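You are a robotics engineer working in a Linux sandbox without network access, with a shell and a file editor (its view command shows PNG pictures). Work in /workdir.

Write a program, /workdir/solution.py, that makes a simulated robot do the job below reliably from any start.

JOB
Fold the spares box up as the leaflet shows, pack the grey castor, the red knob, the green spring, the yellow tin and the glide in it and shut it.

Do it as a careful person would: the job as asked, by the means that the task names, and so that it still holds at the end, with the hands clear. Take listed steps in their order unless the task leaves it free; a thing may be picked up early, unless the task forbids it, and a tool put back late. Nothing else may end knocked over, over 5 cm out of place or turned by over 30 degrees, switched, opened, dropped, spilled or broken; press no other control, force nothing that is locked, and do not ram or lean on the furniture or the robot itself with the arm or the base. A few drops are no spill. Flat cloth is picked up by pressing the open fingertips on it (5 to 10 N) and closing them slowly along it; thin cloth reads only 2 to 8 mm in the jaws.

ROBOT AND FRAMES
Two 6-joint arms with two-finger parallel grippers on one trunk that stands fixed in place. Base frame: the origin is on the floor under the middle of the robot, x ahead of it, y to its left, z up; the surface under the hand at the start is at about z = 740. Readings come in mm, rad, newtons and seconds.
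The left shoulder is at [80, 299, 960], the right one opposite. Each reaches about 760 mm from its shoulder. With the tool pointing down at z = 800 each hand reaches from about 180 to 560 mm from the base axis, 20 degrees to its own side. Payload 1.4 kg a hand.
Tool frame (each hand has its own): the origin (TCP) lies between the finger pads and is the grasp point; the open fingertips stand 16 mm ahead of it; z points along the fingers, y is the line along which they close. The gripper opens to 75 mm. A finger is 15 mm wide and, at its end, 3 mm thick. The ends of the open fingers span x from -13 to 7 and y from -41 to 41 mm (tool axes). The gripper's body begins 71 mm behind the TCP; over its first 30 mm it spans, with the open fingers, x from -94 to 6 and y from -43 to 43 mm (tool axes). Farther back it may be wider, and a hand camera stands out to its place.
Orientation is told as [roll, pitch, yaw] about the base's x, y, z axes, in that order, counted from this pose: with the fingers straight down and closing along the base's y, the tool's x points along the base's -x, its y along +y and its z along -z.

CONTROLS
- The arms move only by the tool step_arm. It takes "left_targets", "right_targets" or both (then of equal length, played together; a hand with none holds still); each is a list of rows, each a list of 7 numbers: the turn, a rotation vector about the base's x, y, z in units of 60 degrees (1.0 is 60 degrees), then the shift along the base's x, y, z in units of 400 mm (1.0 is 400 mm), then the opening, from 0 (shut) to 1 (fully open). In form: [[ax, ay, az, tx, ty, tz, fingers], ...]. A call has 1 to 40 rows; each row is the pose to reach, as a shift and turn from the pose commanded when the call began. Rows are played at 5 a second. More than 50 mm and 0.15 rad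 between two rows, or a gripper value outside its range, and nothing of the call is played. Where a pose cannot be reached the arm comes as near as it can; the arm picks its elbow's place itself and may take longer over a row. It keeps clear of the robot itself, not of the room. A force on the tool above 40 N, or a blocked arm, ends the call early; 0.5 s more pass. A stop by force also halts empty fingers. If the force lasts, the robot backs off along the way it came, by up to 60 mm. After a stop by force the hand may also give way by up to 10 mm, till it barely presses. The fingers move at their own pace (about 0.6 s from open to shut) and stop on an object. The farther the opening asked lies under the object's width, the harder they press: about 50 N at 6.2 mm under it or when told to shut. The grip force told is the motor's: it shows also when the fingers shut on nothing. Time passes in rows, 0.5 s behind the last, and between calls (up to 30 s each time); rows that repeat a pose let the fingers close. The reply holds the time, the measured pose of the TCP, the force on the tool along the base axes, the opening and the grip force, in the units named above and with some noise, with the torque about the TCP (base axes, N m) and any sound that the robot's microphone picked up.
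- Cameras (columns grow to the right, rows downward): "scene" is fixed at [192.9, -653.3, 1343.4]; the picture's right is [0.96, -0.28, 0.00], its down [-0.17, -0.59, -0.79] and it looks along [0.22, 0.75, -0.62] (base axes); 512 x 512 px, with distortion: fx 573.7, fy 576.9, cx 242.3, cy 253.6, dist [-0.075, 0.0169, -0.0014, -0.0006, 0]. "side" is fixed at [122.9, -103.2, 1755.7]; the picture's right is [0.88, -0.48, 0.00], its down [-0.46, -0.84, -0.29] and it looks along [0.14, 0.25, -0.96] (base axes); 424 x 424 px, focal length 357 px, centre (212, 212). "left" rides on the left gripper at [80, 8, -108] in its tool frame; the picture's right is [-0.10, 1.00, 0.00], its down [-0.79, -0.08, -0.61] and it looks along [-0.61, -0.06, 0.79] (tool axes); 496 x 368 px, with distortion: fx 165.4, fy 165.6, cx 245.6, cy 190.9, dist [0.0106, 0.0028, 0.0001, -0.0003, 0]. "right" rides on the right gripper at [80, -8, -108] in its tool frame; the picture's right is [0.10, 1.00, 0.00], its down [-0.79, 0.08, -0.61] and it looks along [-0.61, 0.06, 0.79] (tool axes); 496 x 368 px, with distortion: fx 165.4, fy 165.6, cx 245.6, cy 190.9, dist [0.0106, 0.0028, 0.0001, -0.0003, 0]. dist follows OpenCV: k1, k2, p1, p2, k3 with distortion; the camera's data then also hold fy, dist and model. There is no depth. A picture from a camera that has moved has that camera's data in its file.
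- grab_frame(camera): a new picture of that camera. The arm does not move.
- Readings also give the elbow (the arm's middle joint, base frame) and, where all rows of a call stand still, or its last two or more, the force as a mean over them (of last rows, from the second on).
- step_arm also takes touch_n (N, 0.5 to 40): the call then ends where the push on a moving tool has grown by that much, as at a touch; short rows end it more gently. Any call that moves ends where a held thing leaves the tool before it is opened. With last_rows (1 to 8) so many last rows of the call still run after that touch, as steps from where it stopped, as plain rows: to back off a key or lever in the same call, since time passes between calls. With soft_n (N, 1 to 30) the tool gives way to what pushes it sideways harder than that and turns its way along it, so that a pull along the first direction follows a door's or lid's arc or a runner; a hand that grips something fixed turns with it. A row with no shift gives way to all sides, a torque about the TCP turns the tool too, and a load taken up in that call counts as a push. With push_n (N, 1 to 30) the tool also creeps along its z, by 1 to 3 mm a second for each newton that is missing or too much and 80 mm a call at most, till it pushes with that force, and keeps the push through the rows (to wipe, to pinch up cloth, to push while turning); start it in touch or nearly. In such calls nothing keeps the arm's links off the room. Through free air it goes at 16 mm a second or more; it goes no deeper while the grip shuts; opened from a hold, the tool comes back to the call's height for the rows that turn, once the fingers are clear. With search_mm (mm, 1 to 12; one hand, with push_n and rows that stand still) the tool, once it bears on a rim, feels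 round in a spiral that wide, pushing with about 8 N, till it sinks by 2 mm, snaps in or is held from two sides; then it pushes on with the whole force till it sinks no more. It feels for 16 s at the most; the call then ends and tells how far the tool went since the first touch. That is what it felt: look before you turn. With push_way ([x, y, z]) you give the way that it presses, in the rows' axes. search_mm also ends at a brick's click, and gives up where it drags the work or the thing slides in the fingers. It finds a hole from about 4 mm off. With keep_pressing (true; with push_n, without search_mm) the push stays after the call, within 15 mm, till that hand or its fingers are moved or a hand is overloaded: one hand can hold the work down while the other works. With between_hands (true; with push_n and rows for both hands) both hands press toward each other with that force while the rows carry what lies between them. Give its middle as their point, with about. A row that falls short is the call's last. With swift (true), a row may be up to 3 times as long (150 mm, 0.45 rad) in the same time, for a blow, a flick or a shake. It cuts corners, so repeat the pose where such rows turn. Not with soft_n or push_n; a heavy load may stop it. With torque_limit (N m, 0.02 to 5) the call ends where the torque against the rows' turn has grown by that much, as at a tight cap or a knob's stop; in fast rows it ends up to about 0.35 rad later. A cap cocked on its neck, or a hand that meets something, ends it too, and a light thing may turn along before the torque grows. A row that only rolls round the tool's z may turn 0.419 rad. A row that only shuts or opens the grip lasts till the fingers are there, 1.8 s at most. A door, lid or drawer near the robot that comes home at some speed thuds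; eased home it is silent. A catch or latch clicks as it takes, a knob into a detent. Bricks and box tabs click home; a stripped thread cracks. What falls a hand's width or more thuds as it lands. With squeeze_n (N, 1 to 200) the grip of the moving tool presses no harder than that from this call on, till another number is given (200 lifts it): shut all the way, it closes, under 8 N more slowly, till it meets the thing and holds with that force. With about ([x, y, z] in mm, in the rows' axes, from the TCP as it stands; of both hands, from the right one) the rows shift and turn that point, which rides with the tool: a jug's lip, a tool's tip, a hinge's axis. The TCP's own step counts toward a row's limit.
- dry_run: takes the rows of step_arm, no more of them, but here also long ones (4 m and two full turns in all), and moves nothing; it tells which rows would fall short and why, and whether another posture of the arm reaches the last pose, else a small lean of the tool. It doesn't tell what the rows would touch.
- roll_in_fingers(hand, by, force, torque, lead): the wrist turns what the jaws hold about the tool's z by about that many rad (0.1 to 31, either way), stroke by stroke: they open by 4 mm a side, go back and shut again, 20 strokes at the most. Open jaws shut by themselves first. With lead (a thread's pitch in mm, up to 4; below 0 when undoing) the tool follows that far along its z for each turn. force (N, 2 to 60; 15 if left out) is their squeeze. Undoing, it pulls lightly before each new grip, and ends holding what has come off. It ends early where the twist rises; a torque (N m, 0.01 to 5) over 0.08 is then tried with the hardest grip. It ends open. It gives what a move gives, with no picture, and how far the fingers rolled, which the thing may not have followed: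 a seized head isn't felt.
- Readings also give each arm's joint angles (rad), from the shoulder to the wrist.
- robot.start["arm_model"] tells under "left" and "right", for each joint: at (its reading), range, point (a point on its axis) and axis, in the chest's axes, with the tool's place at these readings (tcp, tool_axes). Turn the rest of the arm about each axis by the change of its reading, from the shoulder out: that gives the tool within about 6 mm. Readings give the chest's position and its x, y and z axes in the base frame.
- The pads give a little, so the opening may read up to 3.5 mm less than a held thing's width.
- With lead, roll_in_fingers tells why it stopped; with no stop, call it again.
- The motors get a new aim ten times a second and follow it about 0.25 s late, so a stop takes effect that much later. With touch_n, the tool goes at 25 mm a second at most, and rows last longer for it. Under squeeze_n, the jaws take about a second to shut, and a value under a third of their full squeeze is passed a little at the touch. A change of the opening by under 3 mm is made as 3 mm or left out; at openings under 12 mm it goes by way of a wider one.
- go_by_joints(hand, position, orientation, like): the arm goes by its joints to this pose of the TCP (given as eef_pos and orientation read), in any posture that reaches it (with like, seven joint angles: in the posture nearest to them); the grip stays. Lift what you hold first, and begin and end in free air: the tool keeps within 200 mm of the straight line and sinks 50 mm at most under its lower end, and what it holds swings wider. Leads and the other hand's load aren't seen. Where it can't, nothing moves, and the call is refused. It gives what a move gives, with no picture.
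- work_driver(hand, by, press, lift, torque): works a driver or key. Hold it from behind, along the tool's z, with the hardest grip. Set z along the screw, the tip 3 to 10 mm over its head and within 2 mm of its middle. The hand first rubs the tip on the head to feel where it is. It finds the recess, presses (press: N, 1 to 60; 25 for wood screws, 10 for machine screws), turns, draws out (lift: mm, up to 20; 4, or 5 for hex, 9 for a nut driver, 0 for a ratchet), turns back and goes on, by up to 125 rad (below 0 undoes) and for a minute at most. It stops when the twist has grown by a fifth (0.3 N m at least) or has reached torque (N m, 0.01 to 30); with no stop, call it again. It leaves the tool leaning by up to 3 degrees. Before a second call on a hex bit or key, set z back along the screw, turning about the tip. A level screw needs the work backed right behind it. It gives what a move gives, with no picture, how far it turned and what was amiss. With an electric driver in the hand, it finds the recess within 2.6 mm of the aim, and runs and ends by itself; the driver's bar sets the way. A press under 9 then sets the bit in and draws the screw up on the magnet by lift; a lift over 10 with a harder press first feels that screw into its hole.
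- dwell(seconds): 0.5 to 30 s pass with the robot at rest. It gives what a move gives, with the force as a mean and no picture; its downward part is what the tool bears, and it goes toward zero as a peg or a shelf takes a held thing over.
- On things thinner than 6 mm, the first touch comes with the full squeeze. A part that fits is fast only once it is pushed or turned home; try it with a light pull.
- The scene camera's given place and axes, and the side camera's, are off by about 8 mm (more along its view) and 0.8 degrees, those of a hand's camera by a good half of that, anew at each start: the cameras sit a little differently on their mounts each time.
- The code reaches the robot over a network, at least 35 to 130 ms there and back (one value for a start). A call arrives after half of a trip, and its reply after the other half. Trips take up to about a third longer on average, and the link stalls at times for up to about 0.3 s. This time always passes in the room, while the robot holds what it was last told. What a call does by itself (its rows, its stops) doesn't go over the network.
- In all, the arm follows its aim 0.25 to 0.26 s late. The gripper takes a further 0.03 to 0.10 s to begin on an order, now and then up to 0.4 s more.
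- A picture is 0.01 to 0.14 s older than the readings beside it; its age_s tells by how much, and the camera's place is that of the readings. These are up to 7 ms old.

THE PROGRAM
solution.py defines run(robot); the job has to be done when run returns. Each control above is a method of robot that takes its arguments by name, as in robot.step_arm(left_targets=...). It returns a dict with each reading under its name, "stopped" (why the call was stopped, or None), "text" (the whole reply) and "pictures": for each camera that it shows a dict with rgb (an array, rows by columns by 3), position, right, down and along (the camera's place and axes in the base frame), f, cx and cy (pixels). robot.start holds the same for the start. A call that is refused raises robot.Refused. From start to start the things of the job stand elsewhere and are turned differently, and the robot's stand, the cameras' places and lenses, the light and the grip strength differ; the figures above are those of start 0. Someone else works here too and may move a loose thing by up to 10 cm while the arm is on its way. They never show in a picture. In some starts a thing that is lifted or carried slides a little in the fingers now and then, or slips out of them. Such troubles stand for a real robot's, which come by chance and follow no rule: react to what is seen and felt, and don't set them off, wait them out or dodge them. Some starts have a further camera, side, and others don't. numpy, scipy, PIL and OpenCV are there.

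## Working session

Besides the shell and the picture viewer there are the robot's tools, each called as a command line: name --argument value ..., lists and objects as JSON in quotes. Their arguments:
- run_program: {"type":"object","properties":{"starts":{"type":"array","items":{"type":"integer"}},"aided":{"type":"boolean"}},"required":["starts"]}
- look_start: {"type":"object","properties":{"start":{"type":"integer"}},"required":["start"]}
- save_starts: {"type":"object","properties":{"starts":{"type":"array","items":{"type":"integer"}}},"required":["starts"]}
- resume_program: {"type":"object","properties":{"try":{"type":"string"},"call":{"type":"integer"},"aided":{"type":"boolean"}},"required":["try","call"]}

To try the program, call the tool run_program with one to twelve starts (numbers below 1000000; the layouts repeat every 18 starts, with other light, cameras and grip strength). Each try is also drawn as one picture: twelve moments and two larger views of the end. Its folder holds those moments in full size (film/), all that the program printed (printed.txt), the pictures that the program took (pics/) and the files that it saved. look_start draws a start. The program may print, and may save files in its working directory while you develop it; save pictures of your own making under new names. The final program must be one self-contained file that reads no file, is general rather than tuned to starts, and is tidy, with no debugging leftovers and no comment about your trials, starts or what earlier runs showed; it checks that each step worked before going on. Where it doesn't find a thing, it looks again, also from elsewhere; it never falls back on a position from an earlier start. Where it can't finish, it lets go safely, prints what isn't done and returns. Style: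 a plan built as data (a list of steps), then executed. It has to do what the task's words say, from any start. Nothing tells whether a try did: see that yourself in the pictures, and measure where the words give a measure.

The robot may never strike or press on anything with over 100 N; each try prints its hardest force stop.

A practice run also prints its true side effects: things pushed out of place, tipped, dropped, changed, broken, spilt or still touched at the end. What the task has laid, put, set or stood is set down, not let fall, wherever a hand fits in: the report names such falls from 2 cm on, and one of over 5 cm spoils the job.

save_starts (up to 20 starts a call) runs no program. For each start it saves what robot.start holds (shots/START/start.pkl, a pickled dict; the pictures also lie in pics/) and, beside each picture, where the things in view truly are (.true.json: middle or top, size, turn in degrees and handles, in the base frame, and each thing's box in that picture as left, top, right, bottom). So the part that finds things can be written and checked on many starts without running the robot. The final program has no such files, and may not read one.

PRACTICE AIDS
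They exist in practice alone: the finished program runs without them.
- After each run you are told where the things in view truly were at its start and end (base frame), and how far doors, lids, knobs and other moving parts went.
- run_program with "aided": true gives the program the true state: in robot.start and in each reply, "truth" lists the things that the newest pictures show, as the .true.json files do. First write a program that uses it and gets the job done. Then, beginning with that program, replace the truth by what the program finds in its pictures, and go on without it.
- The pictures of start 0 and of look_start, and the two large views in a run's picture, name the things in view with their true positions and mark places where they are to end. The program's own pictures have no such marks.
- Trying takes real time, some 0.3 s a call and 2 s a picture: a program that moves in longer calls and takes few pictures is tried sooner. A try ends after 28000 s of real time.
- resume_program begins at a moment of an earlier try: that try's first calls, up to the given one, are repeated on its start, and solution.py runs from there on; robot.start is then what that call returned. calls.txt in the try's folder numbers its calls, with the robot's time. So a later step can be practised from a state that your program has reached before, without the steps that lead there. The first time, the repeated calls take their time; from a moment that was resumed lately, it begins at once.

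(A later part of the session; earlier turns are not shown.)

```bash
cd /workdir; cat src/f_fold.py
```

```text
from e_move import *
# ---------------------------------------------------------------- folding

FLAT = panel_frames({})
AT_FRONT = (*FRONT, *FRONT_EARS, 'left tab', 'right tab', 'base')
OVERLAP = 12  # by which the fingertips reach past the edge of a panel that they push


def free_edge(name):
    """The middle and half the length of a panel's free edge, along its crease."""
    corners = apply(inverse(crease_frame(name)), vec(*PANELS[name].corners.T, 0))
    ends = corners[corners[:, 0] > PANELS[name].width - 0.5, 1]
    return ends.mean(), np.ptp(ends) / 2


def outward(angle):
    """Direction of a panel that is folded by this angle, and the normal of its outer face."""
    c, s = np.cos(rad(angle)), np.sin(rad(angle))
    return vec(c, 0, s), vec(s, 0, -c)


def overhang(R):
    """By how many degrees the fingers lean over an edge that they push towards -x."""
    return np.degrees(np.arctan((stands_out(R, [-1, 0, 0], 25) - stands_out(R, [-1, 0, 0], 5)) / 21))


class Folder(Mover):
    """The strokes that fold the card."""

    def hinge(self, name):
        return self.belief.box() @ FLAT[name] @ crease_frame(name)

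    def cracking(self, name):
        """One open finger pins the card beside a crease; the other grips the flap's edge and tips it up."""
        width, (middle, half) = PANELS[name].width, free_edge(name)
        span, lying = OPEN - 5, self.lying()

        def moves(arm, options):
            along, flip, lean, most = options.T
            F = self.hinge(name)

            def move(tilt, opening, height=0, down=0, inward=0, lift=0, **more):
                at = vec(np.where(lean * flip < 0, 5, -7) * (lean != 0), -flip * opening / 2, TIP[2])
                R = spin(1, -rad(tilt)) @ spin(0, rad(lean)) @ hand(-90 * flip)
                return Move(F @ place(R, vec(width - span, along, HALF + height), at), opening,
                            times(F[:3, :3], vec(-inward, 0, -down)), F[:3, 1] * -lift * opening, at,
                            touches=lying, **more)

            press = arm.firmest(move(0, OPEN).pose, move(0, OPEN).at)
            cost = abs(along - middle) / 100 + abs(lean) / 20 + (19 - press) / 3 + (47 - most) / 25
            tips = [move(most * u, span, 0, press - k, 4 + 4 * k, 4 * k, grip=22)
                    for u, k in zip(np.linspace(0.06, 1, 10), np.minimum(1, np.arange(1, 11) / 4))]
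            return [move(-3, OPEN, 50, cost=cost), move(-3, OPEN, 14, step=12), move(-3, OPEN, 0, step=3), move(-3, OPEN, 0, 8, lift=-3),
                    move(-3, OPEN, 0, press, lift=-3), move(-3, span, 0, press, 4, -3, grip=22, pause=5), *tips,
                    move(most, OPEN, 0, press - 4), move(0, OPEN), move(0, OPEN, 60)]

        if name == 'inner':
            return Stroke(grid(range(-24, 25, 12), (-1, 1), range(-24, 25, 8), [47]), moves)
        return Stroke(grid(middle + np.linspace(-1, 1, 5) * (half - 12), (-1, 1), range(-24, 25, 8), (27, 37, 47)), moves)

    def crack(self, name):
        arm, moves, _ = self.begin(self.cracking(name))
        for retry in range(3):
            outwards = rigid(p=2.5 * retry * self.hinge(name)[:3, 0])
            *land, press, grip = [replace(m, pose=outwards @ m.pose, torque=m.torque * (1 + 2 * retry)) for m in moves[1:6]]
            self.follow(arm, land)
            self.play()
            self.note('touch', arm)
            self.follow(arm, [press, grip])
            self.play(squeeze_n=12)
            self.note('gripped', arm)
            if arm.width > 53 or retry == 2:
                break
            self.follow(arm, [replace(press, pause=2), land[1]])
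        self.follow(arm, moves[6:-1])
        self.play()
        self.follow(arm, moves[-1:])
        self.play(squeeze_n=UNLIMITED)
        self.end(None)

    def pushing(self, root, name, folds, R, along, yields, overlap, share=0.85):
        """The shut fingers bear on a panel's edge or outer face while the crease `yields` gives way."""
        F, frames = self.hinge(root), panel_frames(self.belief.folds() | folds)
        to_root = inverse(frames[PANELS[root].parent] @ crease_frame(root))
        panel, crease = (to_root @ frames[n] @ crease_frame(n) for n in (name, yields))
        angle = (np.degrees(np.arctan2(panel[2, 0], panel[0, 0])) + 90) % 360 - 90
        edge = apply(panel, [PANELS[name].width, 0, -HALF])
        way, normal = outward(np.maximum(angle, 90 + np.degrees(np.arcsin(R[..., 0, 2]))))
        tip = edge - (min(overlap, edge[2] + 1) if angle < 90 else overlap) * way + stands_out(R, -normal)[..., None] * normal + vec(0, along, 0)
        lever = edge - overlap * outward(angle)[0] * (angle > 85) - crease[:3, 3]
        slope = (np.degrees(np.arctan2(lever[2], lever[0])) + 90) % 360 - 90
        radial, across = outward(slope)
        need = share * crease_moment(yields, folds[yields] + 3, self.belief.folds()[yields]) / np.linalg.norm(lever)
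        slant = np.clip(90 + overhang(R) - slope - 22, 0, 62)
        force = -need * (across + np.tan(rad(slant))[..., None] * radial)
        return Move(F @ place(R, tip), 0, times(F[:3, :3], force), folds=folds, touches=(name,), step=12)

    def folding_over(self, name, angle):
        """A raised flap is pushed over until it nearly lies on its neighbour, so that it springs back upright."""
        middle, half = free_edge(name)

        def moves(arm, options):
            along, R = options.T[0], hand(*options.T[1:])
            rest, away = max(self.belief.folds()[name], 6), self.hinge(name)[:3, 0]
            path = [self.pushing(name, name, {name: a}, R, along, name, OVERLAP) for a in np.linspace(rest, angle, 9)]
            cost = abs(along - middle) / 150 + (np.maximum(overhang(R) + 12, 0) / 16) ** 2 + np.hypot(*options.T[2:]) / 80
            return [clear(path[0], 9 * away + 65 * UP, cost=cost), clear(path[0], 9 * away + 8 * UP, step=20),
                    clear(path[0], 9 * away, step=4), *path]

        options = grid(middle + np.linspace(-1, 1, 5) * (half - 12), range(-90, 91, 30), (-24, -12, 0, 12), (-20, 0, 20))
        return Stroke(options[overhang(hand(*options.T[1:])) < 24], moves)

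    def drive(self, arm, holder, path, angles, lead=15):
        """Push along a path of moves no faster than the card follows; returns the angle that was reached."""
        tips, forces = np.array([apply(move.pose, move.at) for move in path]), np.array([move.force for move in path])
        sizes = np.linalg.norm(forces, axis=1)
        reached, goal, share, stuck, pull = angles[0], 0, 1.0, 0, np.zeros(3)
        self.follow(arm, [replace(path[0], force=forces[0] / 2, step=3, pause=1)], holder)
        for tried in range(int(np.ptp(angles) / 8) + 6):
            self.play()
            here = apply(arm.pose(), arm.at)
            now = np.argmin(np.linalg.norm(tips - here, axis=1) + 99 * (abs(angles - reached) > 60))
            gained, reached, stray = angles[now] - reached, angles[now], here - tips[now]
            self.note(f'   {reached:.0f} s{share:.1f} {np.round(apply(inverse(self.belief.box()), tips[now]))}', arm)
            stuck = (stuck + 1) * (gained < 2 and tried > 0)
            if reached > angles[-1] - 2 or stuck > 3:
                break
            if tried:
                share = np.clip(share + np.interp(gained / lead, [0.1, 0.6, 1, 1.5, 2.5], [0.3, 0, 0, -0.3, -0.55]), 0.4, 2.2)
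            if 60 < reached < 100 and gained > lead / 2:
                share = min(share, 0.8)
            if reached > 80:
                pull = capped(pull - 0.5 * arm.force_for(stray), 3.5)
            else:
                pull = min(share - 1, 1) * 2.5 * UP * (share > 1)
            goal, soon = max(goal, np.argmin(abs(angles - reached - lead))), min(now + 4, len(path) - 1)
            ahead = tips[goal] + stray * np.interp(reached, [65, 90], [0.8, 0]) - here
            force, soft = share * sizes[goal] / sizes[soon] * forces[soon] + pull, arm.softness(arm.plan, arm.at)
            scale = min(1, 26 / np.linalg.norm(force + np.linalg.solve(soft, ahead)), 90 / np.linalg.norm(ahead + soft @ force))
            pose = place(path[goal].pose[:3, :3], here + scale * ahead, arm.at)
            self.follow(arm, [replace(path[goal], pose=pose, force=scale * force, step=8)], holder)
        self.play()
        self.note('*driven', arm)
        return reached

    def holding_for(self, name):
        """Where to hold the card while this flap is folded over."""
        def beside(work):
            return apply(crease_frame(name), [-90, work[0], 0])[:2]

        if name.endswith('side'):
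            return self.holding(np.array([-55, -25, 5]) * PANELS[name].way[0], (-62, -30, 0, 30, 62), beside)
        if name == 'flap':
            return self.holding((-60, -30, 0, 30, 60), (160, 175, 190), beside)
        return self.holding(np.array([-60, -30, 0]) * PANELS[name].way[0], (142, 170, 200, 230, 260), beside)

    def slip_under(self, arm, move, away):
        """Feel for the table beside a flap's edge, and skim over it to this move's pose; returns how much higher that is."""
        self.follow(arm, [replace(clear(move, 7 * away), force=-3 * UP, step=4, pause=1)])
        self.play()
        self.note('landed', arm)
        skim = (1.5 - arm.lag()[2]) * UP
        self.follow(arm, [clear(move, 7 * away + skim), replace(clear(move, skim), force=-3.5 * away, step=3, pause=1)])
        self.play()
        self.note('#skimmed', arm)
        return max(skim[2], 0)

    def fold_over(self, name, angle):
        arm, moves, holder = self.begin(self.folding_over(name, angle), self.holding_for(name))
        local, away = inverse(self.hinge(name)) @ moves[0].pose, self.hinge(name)[:3, 0]
        rest = max(self.belief.folds()[name], 6)

        def at(a, overlap=OVERLAP + 4 * (rest > 40), share=1.0):
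            share *= np.interp(a, [50, 100, 130, 145], [1, 0.55, 0.55, 1 if name in SIDES else 0.55])
            return self.pushing(name, name, {name: a}, local[:3, :3], apply(local, TIP)[1], name, overlap, share)

        self.follow(arm, moves[:3], holder)
        if rest < 30:
            low, width = max(rest - 6, 6), PANELS[name].width
            overlap = width * np.sin(rad(low)) + 1
            angles = np.arange(low + np.degrees(self.slip_under(arm, at(low, overlap), away) / width), 70, 1.0)
            reached = self.drive(arm, holder, [at(a, overlap) for a in angles], angles)
            rest = max(rest, rest_after(reached))
            self.follow(arm, [at((rest + reached) / 2, overlap, 0.3), clear(at(rest, overlap), 7 * away),
                              clear(at(rest), 7 * away, step=4)], holder)
        angles = np.arange(rest, angle + 1, 1.0)
        reached = self.drive(arm, holder, [at(a) for a in angles], angles)
        back = np.linspace(reached, rest_after(reached) - 8, 4)[1:]
        self.follow(arm, [*[at(a, share=u) for a, u in zip(back, (0.4, 0.15, 0))], clear(at(back[-1]), 8 * away + 45 * UP)], holder)
        self.play()
        self.end(holder)
        self.belief.expect_folds({name: rest_after(reached + 2)}, 6)

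    def turning_ear(self, name, angle):
        """The ear is pinched from above and rolled round its upright crease, nearly on to the side wall."""
        s, t = PANELS[PANELS[name].parent].way[0], PANELS[name].way[1]

        def moves(arm, options):
            depth, flip, tilt, lean = options.T
            box, rest, back = self.belief.box(), self.belief.folds()[name], rest_after(angle)

            def move(a, opening=3, height=0, load=0.0, **more):
                yaw = rad(90 * t + s * t * a)
                point = vec(96.6 * s + 41 * np.cos(yaw), 73.3 * t + 41 * np.sin(yaw), WALL - depth + height)
                force = load / 2 / 41 * s * t * vec(-np.sin(yaw), np.cos(yaw), 0)
                return Move(box @ place(spin(2, yaw) @ hand(flip, tilt, lean), point), opening, box[:3, :3] @ force,
                            load / 2 * s * t * UP, folds={name: a}, touches=(name,), grip=3 * (opening == 3), **more)

            cost = (20 - depth) / 30 + abs(tilt) / 100 + abs(lean) / 20
            return [move(rest, 40, 50, cost=cost), move(rest, 36, step=12), move(rest, pause=4),
                    *[move(a, load=crease_moment(name, a, rest)) for a in np.linspace(rest, angle, 9)[1:]],
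                    move(angle, load=crease_moment(name, angle, rest), pause=6),
                    move((angle + back) / 2, load=60), move(back), move(back, 22, pause=2), move(back, 22, 50)]

        return Stroke(grid((14, 20), (0, 180), (-24, -12, 0, 12), (-9, 0, 9)), moves)

    def holding_anywhere(self):
        return self.holding((-50, 0, 50), (-165, -105, -40, 0, 40, 105, 165), lambda work: (0, 0))

    def turn_ear(self, name, angle):
        arm, moves, holder = self.begin(self.turning_ear(name, angle), self.holding_anywhere())
        for part in (moves[:3], moves[3:-4]):
            self.follow(arm, part)
            self.play()
            self.note('ear', arm)
            if arm.width < 1.0:
                raise Trouble(f'the {name} is not in the fingers')
        behind = np.degrees(rotvec(arm.plan[:3, :3] @ arm.pose()[:3, :3].T)[2]) * np.sign(moves[-5].torque[2])
        self.follow(arm, moves[-4:])
        self.play()
        self.end(holder, 7)
        self.belief.expect_folds({name: rest_after(angle - 2 - max(behind, 0))}, 3)

    def straddle(self, options, inner, opening, height, down=0, outside=3, **more):
        """One finger outside the standing front wall and the other on the inner wall, which is folded this far."""
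        along, flip, lean = options.T
        R = spin(0, rad(lean)) @ hand(90 * flip)
        pose = self.hinge('front') @ place(R, vec(outside - opening / 2, along, height + stands_out(R, -UP, 4)))
        return Move(pose, opening, -down * UP, folds=dict(zip(FRONT, (90, 90, inner))), touches=AT_FRONT, **{'step': 12} | more)

    def rolling_front(self):
        """One finger raises the front and rolls the inner wall over; then both squeeze the double wall at its foot."""
        span = 52

        def moves(arm, options):
            along, flip, lean = options.T
            away, R = self.hinge('front')[:3, 0], spin(0, rad(lean)) @ hand(90 * flip)
            front, top, inner = rest = [max(self.belief.folds()[name], 0) for name in FRONT]
            straddle, cost = functools.partial(self.straddle, options), abs(along) / 100 + abs(lean) / 25

            def lift(angles, yields='front', overlap=16, share=0.85):
                move = self.pushing('front', 'inner', dict(zip(FRONT, angles)), R, along, yields, overlap, share)
                return replace(move, pose=rigid(p=away * span / 2) @ move.pose, opening=span, touches=AT_FRONT,
                               at=vec(0, flip * span / 2, TIP[2]), step=16)

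            def unhook(angle):
                move = self.pushing('front', 'front', {'front': angle}, R, along, 'front', 14)
                return replace(move, pose=rigid(p=-away * OPEN / 2) @ move.pose, opening=OPEN, touches=AT_FRONT,
                               at=vec(0, -flip * OPEN / 2, TIP[2]))

            squeeze = [straddle(70, 28, 8), straddle(80, 19, 10), straddle(90, 10, 14, grip=10, pause=4),
                       straddle(90, 26, 8, pause=2), straddle(90, 26, 85)]
            if self.rolled():
                return [straddle(90, 40, 100, outside=12, cost=cost), straddle(90, 40, 30, outside=12), *squeeze]
            roll = [straddle(25, span, 38, 7, outside=10, pause=1), straddle(35, 44, 27, 6), straddle(50, 39, 17, 7),
                    straddle(60, 37, 5, 8, pause=1), *squeeze]
            if front > 35 and inner > 48:  # the inner wall lies hooked over the ears
                return [clear(unhook(front), 12 * away + 70 * UP, cost=cost), clear(unhook(front), 12 * away),
                        *map(unhook, np.linspace(front, 90, 4)), straddle(25, OPEN, 42), *roll]
            first = lift(rest)
            path = [clear(first, 12 * away + 70 * UP, cost=cost), clear(first, 12 * away + 8 * UP, step=20),
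                    clear(first, 12 * away, step=4), replace(first, step=4)]
            if front < 15:
                front, low = 22, lift((22, top, inner), overlap=8)
                path += [*[lift((a, top + 7, inner + 6), overlap=8) for a in (8, 18, 30, 42, 54)],
                         lift((36, top + 3, inner + 3), overlap=8, share=0.3), clear(low, 5 * away),
                         clear(lift((22, top, inner)), 5 * away, step=4)]
            return [*path, *[lift((a, top + 7, inner + 6)) for a in np.linspace(front + 8, 90, 6)],
                    *[lift((90, a, max(15, inner)), 'top') for a in (30, 45, 60) if a > top + 7],
                    straddle(0, span, 62, 4, outside=10, pause=1), *roll]

        return Stroke(grid((-20, 0, 20), (-1, 1), range(-24, 25, 8)), moves)

    def rolled(self):
        folds = self.belief.folds()
        return folds['front'] > 75 and folds['top'] + folds['inner'] > 150

    def holding_base(self):
        """A hold on the base that stays well clear of the back ears, which a touch would leave standing out."""
        return self.holding((-50, -25, 0, 25, 50), (35, 55), lambda work: (0, 0), folds=dict.fromkeys(BACK_EARS, 108))

    def sink(self, arm, holder, above, move):
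        """Go down to a pose against the spring of the card, in line; if stuck, try again from above and harder."""
        pull = np.zeros(3)
        for harder in (0, 4, 8):
            pull = capped(pull + 0.6 * arm.force_for(arm.lag() * [1, 1, 0]) * [1, 1, 0], 6)
            self.follow(arm, [replace(above, force=above.force + pull), replace(move, force=move.force + pull - harder * UP)], holder)
            self.play()
            self.note('*sunk', arm)
            if arm.lag()[2] > -8:
                return
        raise Trouble('the fingers do not get down beside the front wall')

    def roll_front(self):
        rolled = self.rolled()
        arm, moves, holder = self.begin(self.rolling_front(), self.holding_base())
        self.follow(arm, moves[:2 if rolled else -9], holder)
        self.play()
        self.note('*over', arm)
        if not rolled:
            self.sink(arm, holder, *moves[-10:-8])
            self.follow(arm, moves[-8:-6], holder)
            self.play()
            self.sink(arm, holder, *moves[-7:-5])
        self.follow(arm, moves[-5:-3], holder)
        for height in (0, 3, 3, 7):
            if caught := self.squeeze_front(arm, replace(moves[-3], pose=shift(0, 0, height) @ moves[-3].pose)):
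                break
            self.follow(arm, [replace(moves[-4], pause=2), clear(moves[-4], 14 * UP, pause=2)])
        self.follow(arm, moves[-2:-1], holder)
        self.play()
        self.follow(arm, moves[-1:], holder)
        self.play(squeeze_n=UNLIMITED)
        self.end(holder)
        self.belief.expect_folds(dict.fromkeys(FRONT, 90), 2)
        return caught

    def squeeze_front(self, arm, move):
        """Squeeze the double wall, pull it down and ease off; it widens if its tabs have found their slots."""
        self.follow(arm, [move])
        self.play(squeeze_n=UNLIMITED)
        self.note('*rolled', arm)
        tight = arm.width
        arm.go(shift(0, 0, -8) @ arm.plan, -11 * UP)
        for squeeze in (12, 7, 4, 2):
            arm.wait(2)
            self.play(squeeze_n=squeeze)
        self.note('*eased', arm)
        return self.clicks > 0 or 0.35 < arm.width - tight < 3

    def press_top(self, x, y):
        """Press on the box from above at this place."""
        arm, moves, _ = self.begin(self.holding([x], [y], None, on_wall=True))
        self.follow(arm, moves)
        arm.wait(3)
        self.play()
        self.note('*pressed', arm)
        arm.rise(40)
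        self.play()
        self.end(None)
```

```bash
cd /workdir; cat src/g_lid.py; cat dev/harness.py
```

```text
from f_fold import *
# ---------------------------------------------------------------- the lid

SPAN = 72  # opening with which one finger bears on the lid and the other reaches behind the back wall


class Lidder(Folder):
    def lifting_lid(self):
        """A wing is pinched and led up, so that the lid no longer lies on the table."""
        def moves(arm, options):
            number, along, flip, lean, slip = options.T
            s, folds, box = 1 - 2 * number, self.belief.folds(), self.belief.box()

            def move(back, lid, opening=3, height=0, up=0, **more):
                bent = {'back': back, 'lid': lid}
                frames = panel_frames(folds | bent)
                pose = box @ self.pinch(WINGS, (number, s * along, flip, s * (lean - slip * (back + lid))), 26 + height, bent)
                return Move(pose, opening, up * (box @ frames['lid'])[:3, 2], folds=bent, touches=WINGS,
                            grip=3 * (opening == 3), **more)

            rest = rest_after(52)
            return [move(0, 0, 34, 50, cost=abs(lean + 30) / 40 + slip), move(0, 0, 34, step=12), move(0, 0, pause=3),
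                    move(14, 8, up=2), move(33, 11, up=2.5), move(52, 12, up=2.5, pause=8),
                    move(rest, 1), move(rest, 1, 30, pause=2), move(rest, 1, 30, 50)]

        return Stroke(grid((0, 1), (190, 205, 220), (-1, 1), (-40, -30, -20, -10), (0, 0.25, 0.5)), moves)

    def tray_hold(self):
        return self.holding((-50, -25, 0, 25, 50), (-30, -10, 15), lambda work: (0, 15), leans=(0, 28, 38))

    def lift_lid(self):
        arm, moves, holder = self.begin(self.lifting_lid(), self.tray_hold())
        self.follow(arm, moves[1:3], holder)
        self.play(squeeze_n=10)
        self.note('wing', arm)
        self.follow(arm, moves[3:6], holder)
        self.play()
        self.note('*lifted', arm)
        self.follow(arm, moves[6:-1], holder)
        self.play()
        self.follow(arm, moves[-1:], holder)
        self.play(squeeze_n=UNLIMITED)
        self.end(holder)
        self.belief.expect_folds({'back': rest_after(52), 'lid': 1}, 5)

    def on_lid(self, R, along, back, lid, deepest=80, share=1.0, span=0):
        """The foremost finger bears on the lid from behind, the nearer its crease the farther it has come over."""
        overlap = np.interp(back + lid, [70, 115], [28, deepest])
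        move = self.pushing('back', 'lid', {'back': back, 'lid': lid}, R, along, 'back' if back < 89 else 'lid', overlap, share)
        behind = np.sign(move.pose[..., :3, 1] @ self.hinge('back')[:3, 0]) * span / 2
        return replace(move, pose=move.pose @ shift(0, behind, 0), opening=span, at=vec(0, -behind, TIP[2]),
                       touches=('back', 'lid', 'flap'), step=20)

    def swinging_lid(self, last, deepest, span=0):
        """The lid is pushed until the back wall stands, and on until the lid's crease is at `last`."""
        folds = self.belief.folds()
        start, upright = np.array([folds['back'], folds['lid']]), np.array([90, min(last, 22 + folds['lid'])])
        path = [*np.linspace(start, upright, 7), *np.linspace(upright, (90, last), 3)[1:]]

        def moves(arm, options):
            along, R = options.T[0], hand(*options.T[1:])
            away, pushes = self.hinge('back')[:3, 0], [self.on_lid(R, along, *angles, deepest, span=span) for angles in path]
            cost = abs(along) / 100 + abs(options.T[3]) / 80 + (overhang(R) + 25) ** 2 / 2000
            return [clear(pushes[0], 40 * away + 55 * UP, cost=cost), clear(pushes[0], 34 * away, step=15),
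                    replace(pushes[0], step=5), *pushes[1:]]

        if span:
            return Stroke(grid((-30, 0, 30), (-90, 90), [-42], (-20, -10, 0, 10, 20)), moves)
        options = grid((-30, 0, 30), range(-90, 91, 30), (-42, -30, -18), (-20, 0, 20))
        return Stroke(options[overhang(hand(*options.T[1:])) < 5], moves)

    def raise_back(self):
        arm, moves, holder = self.begin(self.swinging_lid(22, 28), self.tray_hold())
        self.follow(arm, moves[1:], holder)
        arm.wait(8)
        self.play()
        self.note('*back up', arm)
        self.follow(arm, [replace(move, force=move.force * u) for move, u in zip(moves[-3:4:-1], (0.6, 0.3, 0, 0))], holder)
        arm.go(rigid(p=20 * self.hinge('back')[:3, 0] + 60 * UP) @ arm.plan)
        self.play()
        self.end(holder)
        self.belief.expect_folds({'back': 44, 'lid': 6}, 6)

    def tucking(self, lid):
        """The fingertips fold the flap under the lid, which stands at this angle, and lead it down into the box."""
        rest, reach = min(self.belief.folds()['flap'], 60), 28

        def moves(arm, options):
            along, R, box = options.T[0], hand(*options.T[1:]), self.belief.box()

            def move(lid, flap, more=(0, 0, 0)):
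                folds = {'back': 90, 'lid': lid, 'flap': flap}
                F, hinge = (panel_frames(folds)[name] @ crease_frame(name) for name in ('flap', 'lid'))
                point, inward = apply(F, [reach, 0, -HALF]), F[:3, 2]
                tip = point + vec(along, 0, 0) - stands_out(R, inward)[..., None] * inward
                way = hinge[:3, 3] - point  # a push straight at the lid's crease leaves the lid where it is
                force = way * (0.3 + 0.35 * crease_moment('flap', flap, rest) / reach) / (way @ inward) + more
                return Move(box @ place(R, tip), 0, box[:3, :3] @ force, folds=folds, touches=('flap', 'lid'), step=7)

            def beside(move, y, z, **more):
                return clear(move, box[:3, :3] @ [0, y, z], step=16, **more)

            first, last = move(lid, rest), move(76, 114, (0, 1, -2))
            return [beside(first, -34, 28, cost=abs(along) / 60 + abs(options.T[2]) / 60), beside(first, -10, 20), first,
                    *[move(lid, flap) for flap in (80, 100, 114, 114, 114)], move(69, 114, (0, 1, -2)), last,
                    beside(last, -26, 14), beside(last, -45, 50)]

        return Stroke(grid((-30, 0, 30), range(-135, 181, 45), (-15, 0, 15), (32, 42)), moves)

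    def steer(self, paths, extra):
        """Play the arms' moves one by one; a hand that has stayed behind adds to its `extra` push.

        The first hand's rear finger keeps the box from sliding away under the push of the second hand.
        """
        for moves in zip(*paths.values()):
            ways = [move.force / (np.linalg.norm(move.force) + 1e-6) for move in moves]
            first, *rest = [replace(move, force=capped(move.force + extra[arm] * way, 19)) for arm, move, way in zip(paths, moves, ways)]
            brace = sum(move.force for move in rest) * np.array([-0.8, -0.8, 0])
            lever = times(first.pose[:3, :3], first.at * [0, -2, 0])
            for arm, move in zip(paths, [replace(first, force=first.force + brace, torque=np.cross(lever, brace)), *rest]):
                self.follow(arm, [move])
            self.play()
            for arm, move, way in zip(paths, moves, ways):
                extra[arm] += 0.7 * max(way @ arm.lag() - 1.5, 0) / max(way @ arm.softness(arm.plan, arm.at) @ way, 0.8)
                self.note('#' * (arm is list(paths)[0]) + f'steer {[round(v) for k, v in move.folds.items() if k in ("lid", "flap")]}', arm)

    def lid_under(self, arm, move):
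        """The angle of the lid, told by how far the finger on it is from where this move has it."""
        hinge = self.belief.box() @ panel_frames(move.folds)['lid'] @ crease_frame('lid')
        here, there = (apply(inverse(hinge) @ pose, move.at) for pose in (arm.pose(), move.pose))
        return move.folds['lid'] + np.degrees((here[2] - there[2]) / there[0])

    def flap_is_in(self, arm, lid):
        """Look whether the flap of the nearly shut lid is behind the front wall, or sticks out over it."""
        self.belief.expect_folds({'lid': lid, 'flap': 58}, 4)
        for pose in self.telling_views(arm, ['flap'])[:1]:
            self.travel(arm, pose, 0).wait(2)
            self.play()
        return self.likeliest([self.picture(arm)], [{'flap': 180 - lid}])['flap'] > 60

    def wall_hold(self):
        return self.holding((-40, 0, 40), (-71,), lambda work: (0, -71), on_wall=True, leans=(32, 42))

    def lid_swing(self):
        """The swing that begins the shutting; a lid that is bent already is pushed near its crease, or its wings catch."""
        rest = self.belief.folds()['lid']
        return self.swinging_lid(max(38, rest + 8), 80 if rest < 25 else 120, SPAN)

    def shut_lid(self):
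        """One hand brings the lid down while the other tucks its flap in behind the front wall."""
        arm, moves, tucker = self.begin(self.lid_swing(), self.wall_hold())
        local = inverse(self.hinge('back')) @ moves[0].pose
        near, hold, half, down, low, shut = (
            self.on_lid(spin(1, rad(min(56 - lid, 0))) @ local[:3, :3], apply(local, TIP)[1], 90, lid, 93 - 0.2 * lid, share, SPAN)
            for lid, share in ((50, 0.5), (58, 0.5), (69, 1.2), (76, 1.2), (82, 1.2), (92, 1.6)))
        self.follow(arm, moves[1:], tucker)
        self.play()
        self.end(tucker, 0)
        self.belief.expect_folds(moves[-1].folds, 4)
        option = self.chosen(self.tucking(60), arms=[tucker])[1]
        for _ in range(3):
            extra = {arm: 0.0, tucker: 0.0}
            self.travel(tucker, self.tucking(60).moves(tucker, option)[0].pose)
            self.play()
            self.steer({arm: [near, hold, hold]}, extra)
            _, above, *tuck, off, away = self.tucking(self.lid_under(arm, hold) + 2).moves(tucker, option)
            self.follow(tucker, [above])
            self.steer({arm: [hold] * (len(tuck) - 2) + [half, down], tucker: tuck}, extra)
            self.follow(tucker, [off, away])
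            self.steer({arm: [low, low]}, extra)
            lid = self.lid_under(arm, low)
            if self.flap_is_in(tucker, lid) and lid > 76:
                break
        self.steer({arm: [shut] * 3}, extra)
        arm.rise(70)
        self.play()
        self.end(None)
        self.belief.expect_folds({'back': 88, 'lid': 92, 'flap': 85}, 3)
import sys; sys.path.insert(0,'/workdir/src')
import pickle,glob,time,os,traceback
from h_job import *
np.set_printoptions(precision=1,suppress=True,linewidth=160)
def draw(lens,frames,scale=2):
    im=cv2.resize(np.clip(lens.image[...,::-1],0,255).astype('u1'),None,fx=scale,fy=scale,interpolation=cv2.INTER_CUBIC)
    P=edge_points(frames);P=P[P[:,2]>20];P=P[cast(frames,P/P[:,2:])>P[:,2]-1]
    for u in (lens.pixels(P) if len(P) else []): cv2.circle(im,tuple(np.clip(np.round((u+.5)*scale-.5),-9999,9999).astype(int)),1,(255,0,0),-1)
    return im
SHORT=lambda k:k[11:].replace('left ','L').replace('right ','R').replace(' wall','').replace('wall ','').replace('lid ','').replace('front ear','fe').replace('back ear','be')
I=lambda v:np.round(v).astype(int)
yaw_of=lambda T:np.degrees(np.arctan2(T[1,0],T[0,0]))
class DevMixin:
    calls=0;truth={};verbose=True;now=0;echo=False;quiet=False;watch=None;seen={}
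    def log(s,*a):
        if s.quiet: return
        t=' '.join(map(str,(s.calls,*a)))
        if s.echo: print(t)
        if s.echo!='only':
            with open('log.txt','a') as f: f.write(t+'\n')
    def call(s,control,**kw):
        r=getattr(s.robot,control)(**kw);s.calls+=1
        if 'truth' in r and control=='grab_frame':
            s.truth=dict(s.truth,**{t['name']:t for t in r['truth']})
        if control!='grab_frame':
            s.truth={}
            extra=[l for l in r['text'].split('\n') if l and not l.startswith(('time_s','left_','right_','chest','left joints allow','right joints allow','stops so far'))]
            if extra or r['stopped']: s.log('!!',str(r['stopped'])[:90],*([str(extra)[:230]] if not r['stopped'] else [(a,I(r[a+'_force']),np.round(r[a+'_joint angles'],2).tolist()) for a in ('left','right') if a in r['stopped']]))
            s.now=r['time_s']
        return r
    def picture(s,arm):
        aim=arm.aim;lens=super().picture(arm);lens.n=s.calls
        if arm.aim is not aim: s.log('  settle',arm.name,I((arm.aim-aim)[:3,3]),'%.3f'%gap(aim,arm.aim)[1])
        return lens
    def adopt(s,lenses,share,belief,poses,least=0.45):
        x0=s.belief.x.copy();ok=super().adopt(lenses,share,belief,poses,least)
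        for lens in lenses:
            V=inverse(lens.pose)@s.belief.box()
            cv2.imwrite(f'v{lens.n:03d}.jpg',draw(lens,{k:V@T for k,T in panel_frames(s.belief.folds()).items()}))
        s.log('  fit',ok,[l.n for l in lenses],'%.2f'%share,'d',(s.belief.x-x0)[:3]*[1,1,57.3]);return ok
    def chosen(s,stroke,hold=None,arms=None):
        t=time.time();c,ch=s.choose(stroke,hold,arms)
        s.log('choose',stroke.moves.__qualname__.split('.')[1],round(c,2),*((ch[0].name,ch[1],ch[2]) if ch else ()),f'{time.time()-t:.1f}s')
        if ch is None: raise NoRoom('no room for the hands')
        return ch
    def plan_carry(s,name,*a):
        t=time.time();c=super().plan_carry(name,*a);s.log('plan_carry',name,c[0].name,c[1],len(c[2].options),f'{time.time()-t:.1f}s');return c
    def route(s,arm,goal,opening):
        t=time.time();r=super().route(arm,goal,opening);t=time.time()-t
        if t>2.5 or r is None or getattr(s,'routes',0): s.log('route',arm.name,r and [(len(l),*I(chain(arm.side,l[-1])[2][:3,3]).tolist()) for l in r],f'{t:.1f}s')
        return r
    def drive(s,*a,**k):
        n=s.calls;r=super().drive(*a,**k);s.log('  drive',round(a[3][0]),'->',round(r),'of',round(a[3][-1]),s.calls-n,'calls');return r
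    def telling_views(s,arm,creases):
        t=time.time();r=super().telling_views(arm,creases);T=inverse(s.belief.box())@r[0];s.log('  view',arm.name,len(r),I(T[:3,3]),round(yaw_of(T@rigid(DOWN))),f'{time.time()-t:.1f}s');return r
    def effort(s,strokes,goal,without=()):
        c=super().effort(strokes,goal,without);s.efforts.append('%.0f,%.0f,%.0f:%.1f%s'%(*goal*[1,1,57.3],c,'*'*len(without)));return c
    def make_room(s,strokes,easy):
        s.efforts=[];t=time.time()
        try: super().make_room(strokes,easy)
        finally: s.log('room',len(s.efforts),*(s.efforts if len(s.efforts)<7 else s.efforts[:3]+s.efforts[-3:]),f'{time.time()-t:.0f}s')
    def pick(s,names,strokes,easy):
        s.efforts=[];t=time.time();n=super().pick(names,strokes,easy);s.log('pick',n,*s.efforts[:4],f'{time.time()-t:.0f}s');return n
    def shift_box(s,way):
        s.log('shift',*[I(w*[1,1,57.3]) for w in way]);super().shift_box(way)
    def slide(s,way):
        s.log('slide');super().slide(way)
    def set_aside(s,name,*a):
        s.log('aside',name);super().set_aside(name,*a)
    def sight(s,arm,name):
        match=Spare.match;sc=[]
        def spy(sp,lens,*a,**k):
            r=match(sp,lens,*a,**k);sc.append('%.2f'%r[0]);cv2.imwrite(f's{lens.n:03d}.jpg',np.clip(lens.image[...,::-1],0,255).astype('u1'));return r
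        Spare.match=spy
        try: d=super().sight(arm,name)
        finally: Spare.match=match;s.log('  score',*sc)
        s.log('  sight',name,'%.1f'%d,s.spare_error(name));return d
    def spare_error(s,name):
        t=s.truth.get(name+' wheels' if 'castor' in name else name);b=s.truth.get('spares box');p=s.spares[name].pose
        if p is None: return 'none'
        o=f'{I(p[:2,3])}/{yaw_of(p):.0f}'
        if t: o+=f" true {I(t['centre'])}"
        if name in s.truth: o+=f"/{(s.truth[name]['yaw']+90):.0f} tilt {s.truth[name]['tilt']}"
        return o
    def inspect(s,guesses=()):
        try: return super().inspect(guesses)
        finally: s.log('B',s.believed());s.log('T',s.true('scene',*['side']*('side' in s.robot.start['pictures'])) if s.aided else '')
    def turn_ear(s,*a):
        super().turn_ear(*a);s.log('B',s.believed());s.log('T',s.true('scene',*['side']*('side' in s.robot.start['pictures']),'left','right') if s.aided else '')
    def check_load(s,arm,name):
        s.log('  load',arm.width);super().check_load(arm,name)
    @property
    def aided(s): return 'truth' in s.robot.start
    def true(s,*cams):
        for c in cams*s.aided: s.call('grab_frame',camera=c)
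        T=dict(s.truth);b=T.get('spares box',{})
        for side in ('left','right'):
            e=T.get(f'spares box {side} front ear',T.get(f'spares box {side} back ear'))
            if b and e and f'spares box {side} side' not in T:
                p=spin(2,-rad(b['yaw']))@(np.array(e['centre'])-b['centre'])
                if abs(e['now'])<5: T[f'spares box {side} side~']={'now':np.degrees(np.arctan2(p[2],abs(p[0])-96.6))}
        return ' '.join(map(str,[*I(b.get('centre',[0,0])[:2]),b.get('yaw'),*(['tilt',b['tilt']] if b.get('tilt') else []),*[f"{SHORT(k)}={t['now']:.0f}" for k,t in sorted(T.items()) if k.startswith('spares') and 'now' in t and abs(t['now'])>=.8]]))
    def believed(s):
        x=s.belief.x;return f'{x[0]:.0f} {x[1]:.0f} {np.degrees(x[2]):.1f} '+' '.join(sorted(f"{SHORT('spares box '+k)}={v:.0f}" for k,v in s.belief.folds().items() if abs(v)>1.8))
    def note(s,what,arm):
        B=s.belief.box()
        s.log(what,I(apply(inverse(B)@arm.pose(),arm.at)),'plan',I(apply(inverse(B)@arm.plan,arm.at)),'w%.1f'%arm.width,I(B[:3,:3].T@arm.push[:3]),'F',I(-B[:3,:3].T@arm.force),s.true(arm.name,'scene') if what[0]=='*' else s.true('scene') if what[0]=='#' else '')
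    def save(s):
        d={k:v for k,v in s.__dict__.items() if k!='robot'};pickle.dump(d,open(f'state{s.calls}.pkl','wb'))
    @classmethod
    def resume(cls,robot,run,call):
        s=cls.__new__(cls);s.__dict__=pickle.load(open(glob.glob(f'/workdir/runs/{run}*/state{call}.pkl')[0],'rb'));s.robot=robot;[a.__dict__.setdefault('mishaps',[]) for a in s.arms];s.belief.__dict__.setdefault('tips',{n:([],[]) for n in Belief.ARM});return s
    def work(s,first=None,last=99,tries=99,limit=999,stop=(0,1)):
        t0=time.time()
        for k in range(getattr(s,'step',0) if first is None else first,min(last+1,len(PLAN))):
            step=PLAN[k];s.step=k;s.save();s.log('=====',k,step.what,'t=%.0f'%s.now,'real=%.0f'%(time.time()-t0))
            for _ in range(min(tries,step.tries)):
                try:
                    if getattr(s,step.action.__name__)(*step.arguments): break
                except Exception as e:
                    s.log('TROUBLE' if isinstance(e,Trouble) else 'CRASH',str(e)[:70],[f'{x.name}:{x.lineno}' for x in traceback.extract_tb(e.__traceback__)][1:6])
                    try: s.recover()
                    except Exception as e: s.log('TROUBLE again',e,[f'{x.name}:{x.lineno}' for x in traceback.extract_tb(e.__traceback__)][1:6])
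                if time.time()-t0>limit*60: break
            else:
                s.log('FAILED');print('failed at',k,step.what)
                if k in stop: break
            if time.time()-t0>limit*60: s.log('TIMEUP');print('time up at',k);break
            if k==0:
                for n in s.spares: s.log(n,s.spare_error(n))
        s.step=k+1;s.save();s.let_go();s.log('END','t=%.0f'%s.now,'real=%.0f'%(time.time()-t0),'cpu=%.0f'%time.process_time(),s.true('scene'))
class Dev(DevMixin,Job): pass
class Fake:
    """offline robot: goes where it is told"""
    class Refused(Exception): pass
    def __init__(s):
        s.start={'pictures':pickle.load(open('/workdir/shots/0/start.pkl','rb'))['pictures']}
        for n,side in (('left',1),('right',-1)):
            s.start.update({n+'_orientation':[0,0,0],n+'_eef_pos':[300,320*side,946],n+'_force':[0,0,0],n+'_width':75})
class Trace:
    """plays a few moves at a time and logs both hands"""
    every=1;tracing=False;cam='scene'
    def follow(s,arm,moves,holder=None):
        if not s.tracing: return super().follow(arm,moves,holder)
        for k in range(0,len(moves),s.every):
            super().follow(arm,moves[k:k+s.every],holder);s.play(**getattr(s,'opts',{}))
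            B=s.belief.box();tip=lambda a:apply(inverse(B)@a.pose(),a.at);bead=lambda a:apply(a.foot(a.calibration),arm_beads(a.side,a.bent_joints()+a.calibration[:6],a.width))
            m=moves[k:k+s.every][-1];o=s.other(arm)
            s.log([round(v) for v in m.folds.values()],I(tip(arm)),I(tip(arm)-apply(inverse(B)@arm.plan,arm.at)),'w%.0f'%arm.width,'F',I(-B[:3,:3].T@arm.force),I(B[:3,:3].T@arm.push[:3]),*(('H',I(tip(o)),I(-B[:3,:3].T@o.force),'g%.0f'%arm_gap(bead(arm),bead(o)[None])[0]) if o.push.any() else ()),s.true(s.cam if s.cam else arm.name).replace('.0',''))
class TDev(Trace,Dev): pass
def brief(f):
    def g(robot):
        try: f(robot)
        except Exception as e:
            print('EXC',repr(e)[:200],[f'{x.name}:{x.lineno}' for x in traceback.extract_tb(e.__traceback__)][1:9])
    return g
```

```bash
cd /workdir; d=$(ls -d runs/074* | head -1); echo $d; ls $d | head -30; ls $d | wc -l; ls $d | sed 's/[0-9]\+/N/g' | sort | uniq -c; head -c 1500 $d/calls.txt; ls $d/pics | head; cat $d/pics/$(ls $d/pics | grep json | head -1) | head -c 900; df -h /workdir | tail -1; cat tmp/offall.py; cat tmp/ed.py; cat tmp/pic.py
```

```text
runs/074_start100
calls.txt
film
film.png
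log.txt
pics
printed.txt
s095.jpg
s097.jpg
s107.jpg
s110.jpg
s112.jpg
s122.jpg
s553.jpg
s555.jpg
s565.jpg
s567.jpg
s569.jpg
s580.jpg
s582.jpg
s593.jpg
s595.jpg
s607.jpg
s609.jpg
s620.jpg
s622.jpg
solution.py
state0.pkl
state211.pkl
state224.pkl
state313.pkl
164
      1 calls.txt
      1 film
      1 film.png
      1 log.txt
      1 pics
      1 printed.txt
     19 sN.jpg
      1 solution.py
     15 stateN.pkl
    123 vN.jpg
1 1.9 s step_arm
2 4.1 s step_arm
3 4.1 s grab_frame
4 4.2 s grab_frame
5 7.5 s step_arm
6 10.7 s step_arm
7 10.8 s grab_frame
8 10.9 s grab_frame
9 15.3 s step_arm
10 19.8 s step_arm
11 19.8 s grab_frame
12 19.9 s grab_frame
13 25.3 s step_arm
14 28.7 s step_arm
15 28.8 s grab_frame
16 28.9 s grab_frame
17 32.3 s step_arm
18 35.6 s step_arm
19 35.7 s grab_frame
20 35.8 s grab_frame
21 38.8 s step_arm
22 41.5 s step_arm
23 41.6 s grab_frame
24 41.7 s grab_frame
25 56.9 s step_arm
26 60.3 s step_arm
27 60.4 s grab_frame
28 60.4 s grab_frame
29 63.5 s step_arm
30 66.4 s step_arm
31 66.5 s grab_frame
32 66.6 s grab_frame
33 71.7 s step_arm
34 76.9 s step_arm
35 77.0 s grab_frame
36 77.0 s grab_frame
37 99.0 s step_arm
38 101.4 s step_arm
39 101.4 s grab_frame
40 104.3 s step_arm
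41 106.7 s step_arm
42 111.1 s step_arm
43 112.2 s step_arm
44 115.9 s step_arm
45 116.0 s grab_frame
46 121.0 s step_arm
47 126.8 s step_arm
48 126.9 s grab_frame
49 127.7 s grab_frame
50 127.7 s grab_frame
51 133.6 s step_arm
52 133.6 s grab_frame
53 136.4 s step_arm
54 137.4 s step_arm
55 140.8 s step_arm
56 140.9 s grab_frame
57 143.6 s step_arm
58 145.2 s step_arm
59 145.3 s grab_frame
60 146.3 s step_arm
61 147.2 s step_arm
62 148.2 s step_arm
63 149.2 s step_arm
64 150.1 s step_arm
65 150.2 s grab_frame
66 150.2 s grab_frame
67 152.7 s step_arm
68 153.6 s step_arm
69 154.8 s step_arm
70 155.8 s step_arm
71 156.7 s step_arm
72 157.7 s step_arm
73 158.7 s step_arm
74 159.6 s step_arm
75 160.6 s step000_left.json
000_left.png
000_right.json
000_right.png
000_scene.json
000_scene.png
000_side.json
000_side.png
003_left.json
003_left.png
{"position": [226.3, 390.7, 1059.8], "right": [0.0931, 0.9956, 0.0106], "down": [0.7917, -0.0806, 0.6055], "along": [0.6036, -0.048, -0.7957], "f": 165.4, "cx": 245.6, "cy": 190.9, "fy": 165.6, "dist": [0.0106, 0.0028, 0.0001, -0.0003, 0], "model": "radial", "age_s": 0.04}/dev/vda        252G   28G   54G  34% /
import sys; sys.path.insert(0,'/workdir/dev')
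from harness import *
W=pickle.load(open('/workdir/tmp/worlds.pkl','rb'))
class O(Dev):
    rows=0;echo='only'
    def play(s,**k):
        s.rows+=max(len(a.rows) for a in s.arms)+2.5;s.now=s.rows/5
        for a in s.arms:
            a.rows=[];a.aim=a.last_row;a.width=max(a.opening,2)+10*(a.opening==48);a.told=chain(a.side,a.q-a.calibration[:6]-a.yielding(a.q,a.push,a.at)[0])[2]
        s.clicks+=2
    def look(s,arm): s.rows+=5
    def picture(s,arm): return None
    def fit(s,l): return True
    def note(s,*a): pass
    def save(s): pass
    def place_leaflet(s): pass
    def sight(s,*a): return 0
    def check_load(s,*a): pass
    def inspect(s,g=()):
        n=len(s.view_box([name for guesses in g for name in guesses[0]]))
        if n<2: s.log('VIEWS',n)
    def sink(s,arm,holder,*m): s.follow(arm,m,holder);s.play()
    def roll_front(s): s.tiny=1;super().roll_front();s.tiny=0
    def crack_w(s): pass
    def recover(s): s.let_go()
    def drive(s,arm,holder,path,angles,lead=0): s.follow(arm,path[::12]+path[-1:],holder);s.play();return angles[-1]
    def crack(s,n): super().crack(n);s.belief.expect_folds({'top':8,'inner':5} if n=='inner' else {n:14},1)
    def fold_over(s,n,a):
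        super().fold_over(n,a)
        if n.endswith('side'): s.belief.expect_folds({n:90,n[:-4]+'front ear':-22,n[:-4]+'back ear':-22},1)
        if n.endswith('wing'): s.belief.expect_folds({n:96},1)
    def shut_lid(s): super().shut_lid();s.belief.expect_folds({'back':88,'lid':93,'flap':85},1)
    def survey(s):
        w=s.world;s.spares=make_spares();s.belief.x[:3]=w['box'];s.obstacles=[moved(LEAFLET,w['leaflet'])]
        for n in s.spares: s.spares[n].pose=w['spares'][n]
        o=apply(s.belief.box(),edge_points(panel_frames({})));s.first_edge,s.middle=o[:,0].min(),o[:,1].mean()
        s.log('views',len(s.views(s.FIRST_VIEWS)),len(s.views(s.CLOSE_VIEWS)),len(s.views(s.MORE_VIEWS)))
if __name__=='__main__':
    for i in sys.argv[1].split(','):
        J=O(Fake());J.world=W[int(i)];t=time.time();print('#####',i);J.work(last=int(sys.argv[2]) if len(sys.argv)>2 else 99);print('cpu',round(time.time()-t))
def path(p):
    p=p if p.endswith('.py') else p+'.py'
    return '/workdir/src/'+p if '/' not in p else '/workdir/'+p
def sub(p,*pairs):
    p=path(p);s=open(p).read()
    for a,b in zip(pairs[::2],pairs[1::2]):
        assert a in s,(p,a)
        s=s.replace(a,b)
    open(p,'w').write(s)
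def between(p,a,b,new):
    p=path(p);s=open(p).read();i=s.index(a);j=s.index(b,i) if b else len(s)
    open(p,'w').write(s[:i]+new+s[j:])
import sys;sys.path.insert(0,'/workdir/dev')
from harness import *
import json
from PIL import Image
def picture(run,call):
    d=glob.glob(f'/workdir/runs/{run}*')[0]
    grabs=[int(l.split()[0]) for l in open(d+'/calls.txt') if 'grab_frame' in l]
    fs=sorted(glob.glob(d+'/pics/*.png'),key=lambda f:int(os.path.basename(f).split('_')[0]));fs=[f for f in fs if not os.path.basename(f).startswith('000')]
    assert len(fs)==len(grabs),(len(fs),len(grabs))
    f=fs[grabs.index(call)];p=json.load(open(f[:-3]+'json'));p['rgb']=np.array(Image.open(f))[...,:3];p['cam']=f.split('_')[-1][:-4];return p
def state(run,call):
    d=glob.glob(f'/workdir/runs/{run}*')[0]
    ns=sorted(int(os.path.basename(f)[5:-4]) for f in glob.glob(d+'/state*.pkl'));n=max([k for k in ns if k<=call and k>0] or [ns[1]])
    J=Dev.resume(None,run,n);J.echo='only';return J
def lens_of(J,run,call):
    p=picture(run,call);arm=[a for a in J.arms if a.name==p['cam']][0]
    lens=Lens(p,J.gains[arm],arm);arm.told=lens.pose@inverse(MOUNT[arm.name]);arm.push=np.zeros(6);lens.bent=arm.bent_joints();lens.pose=J.belief.camera(lens,J.belief.x)
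    lens.hide(J.shapes(arm,arm.joints(arm.pose()),75)[0],RADII,SHELF);lens.n=call
    return lens
```

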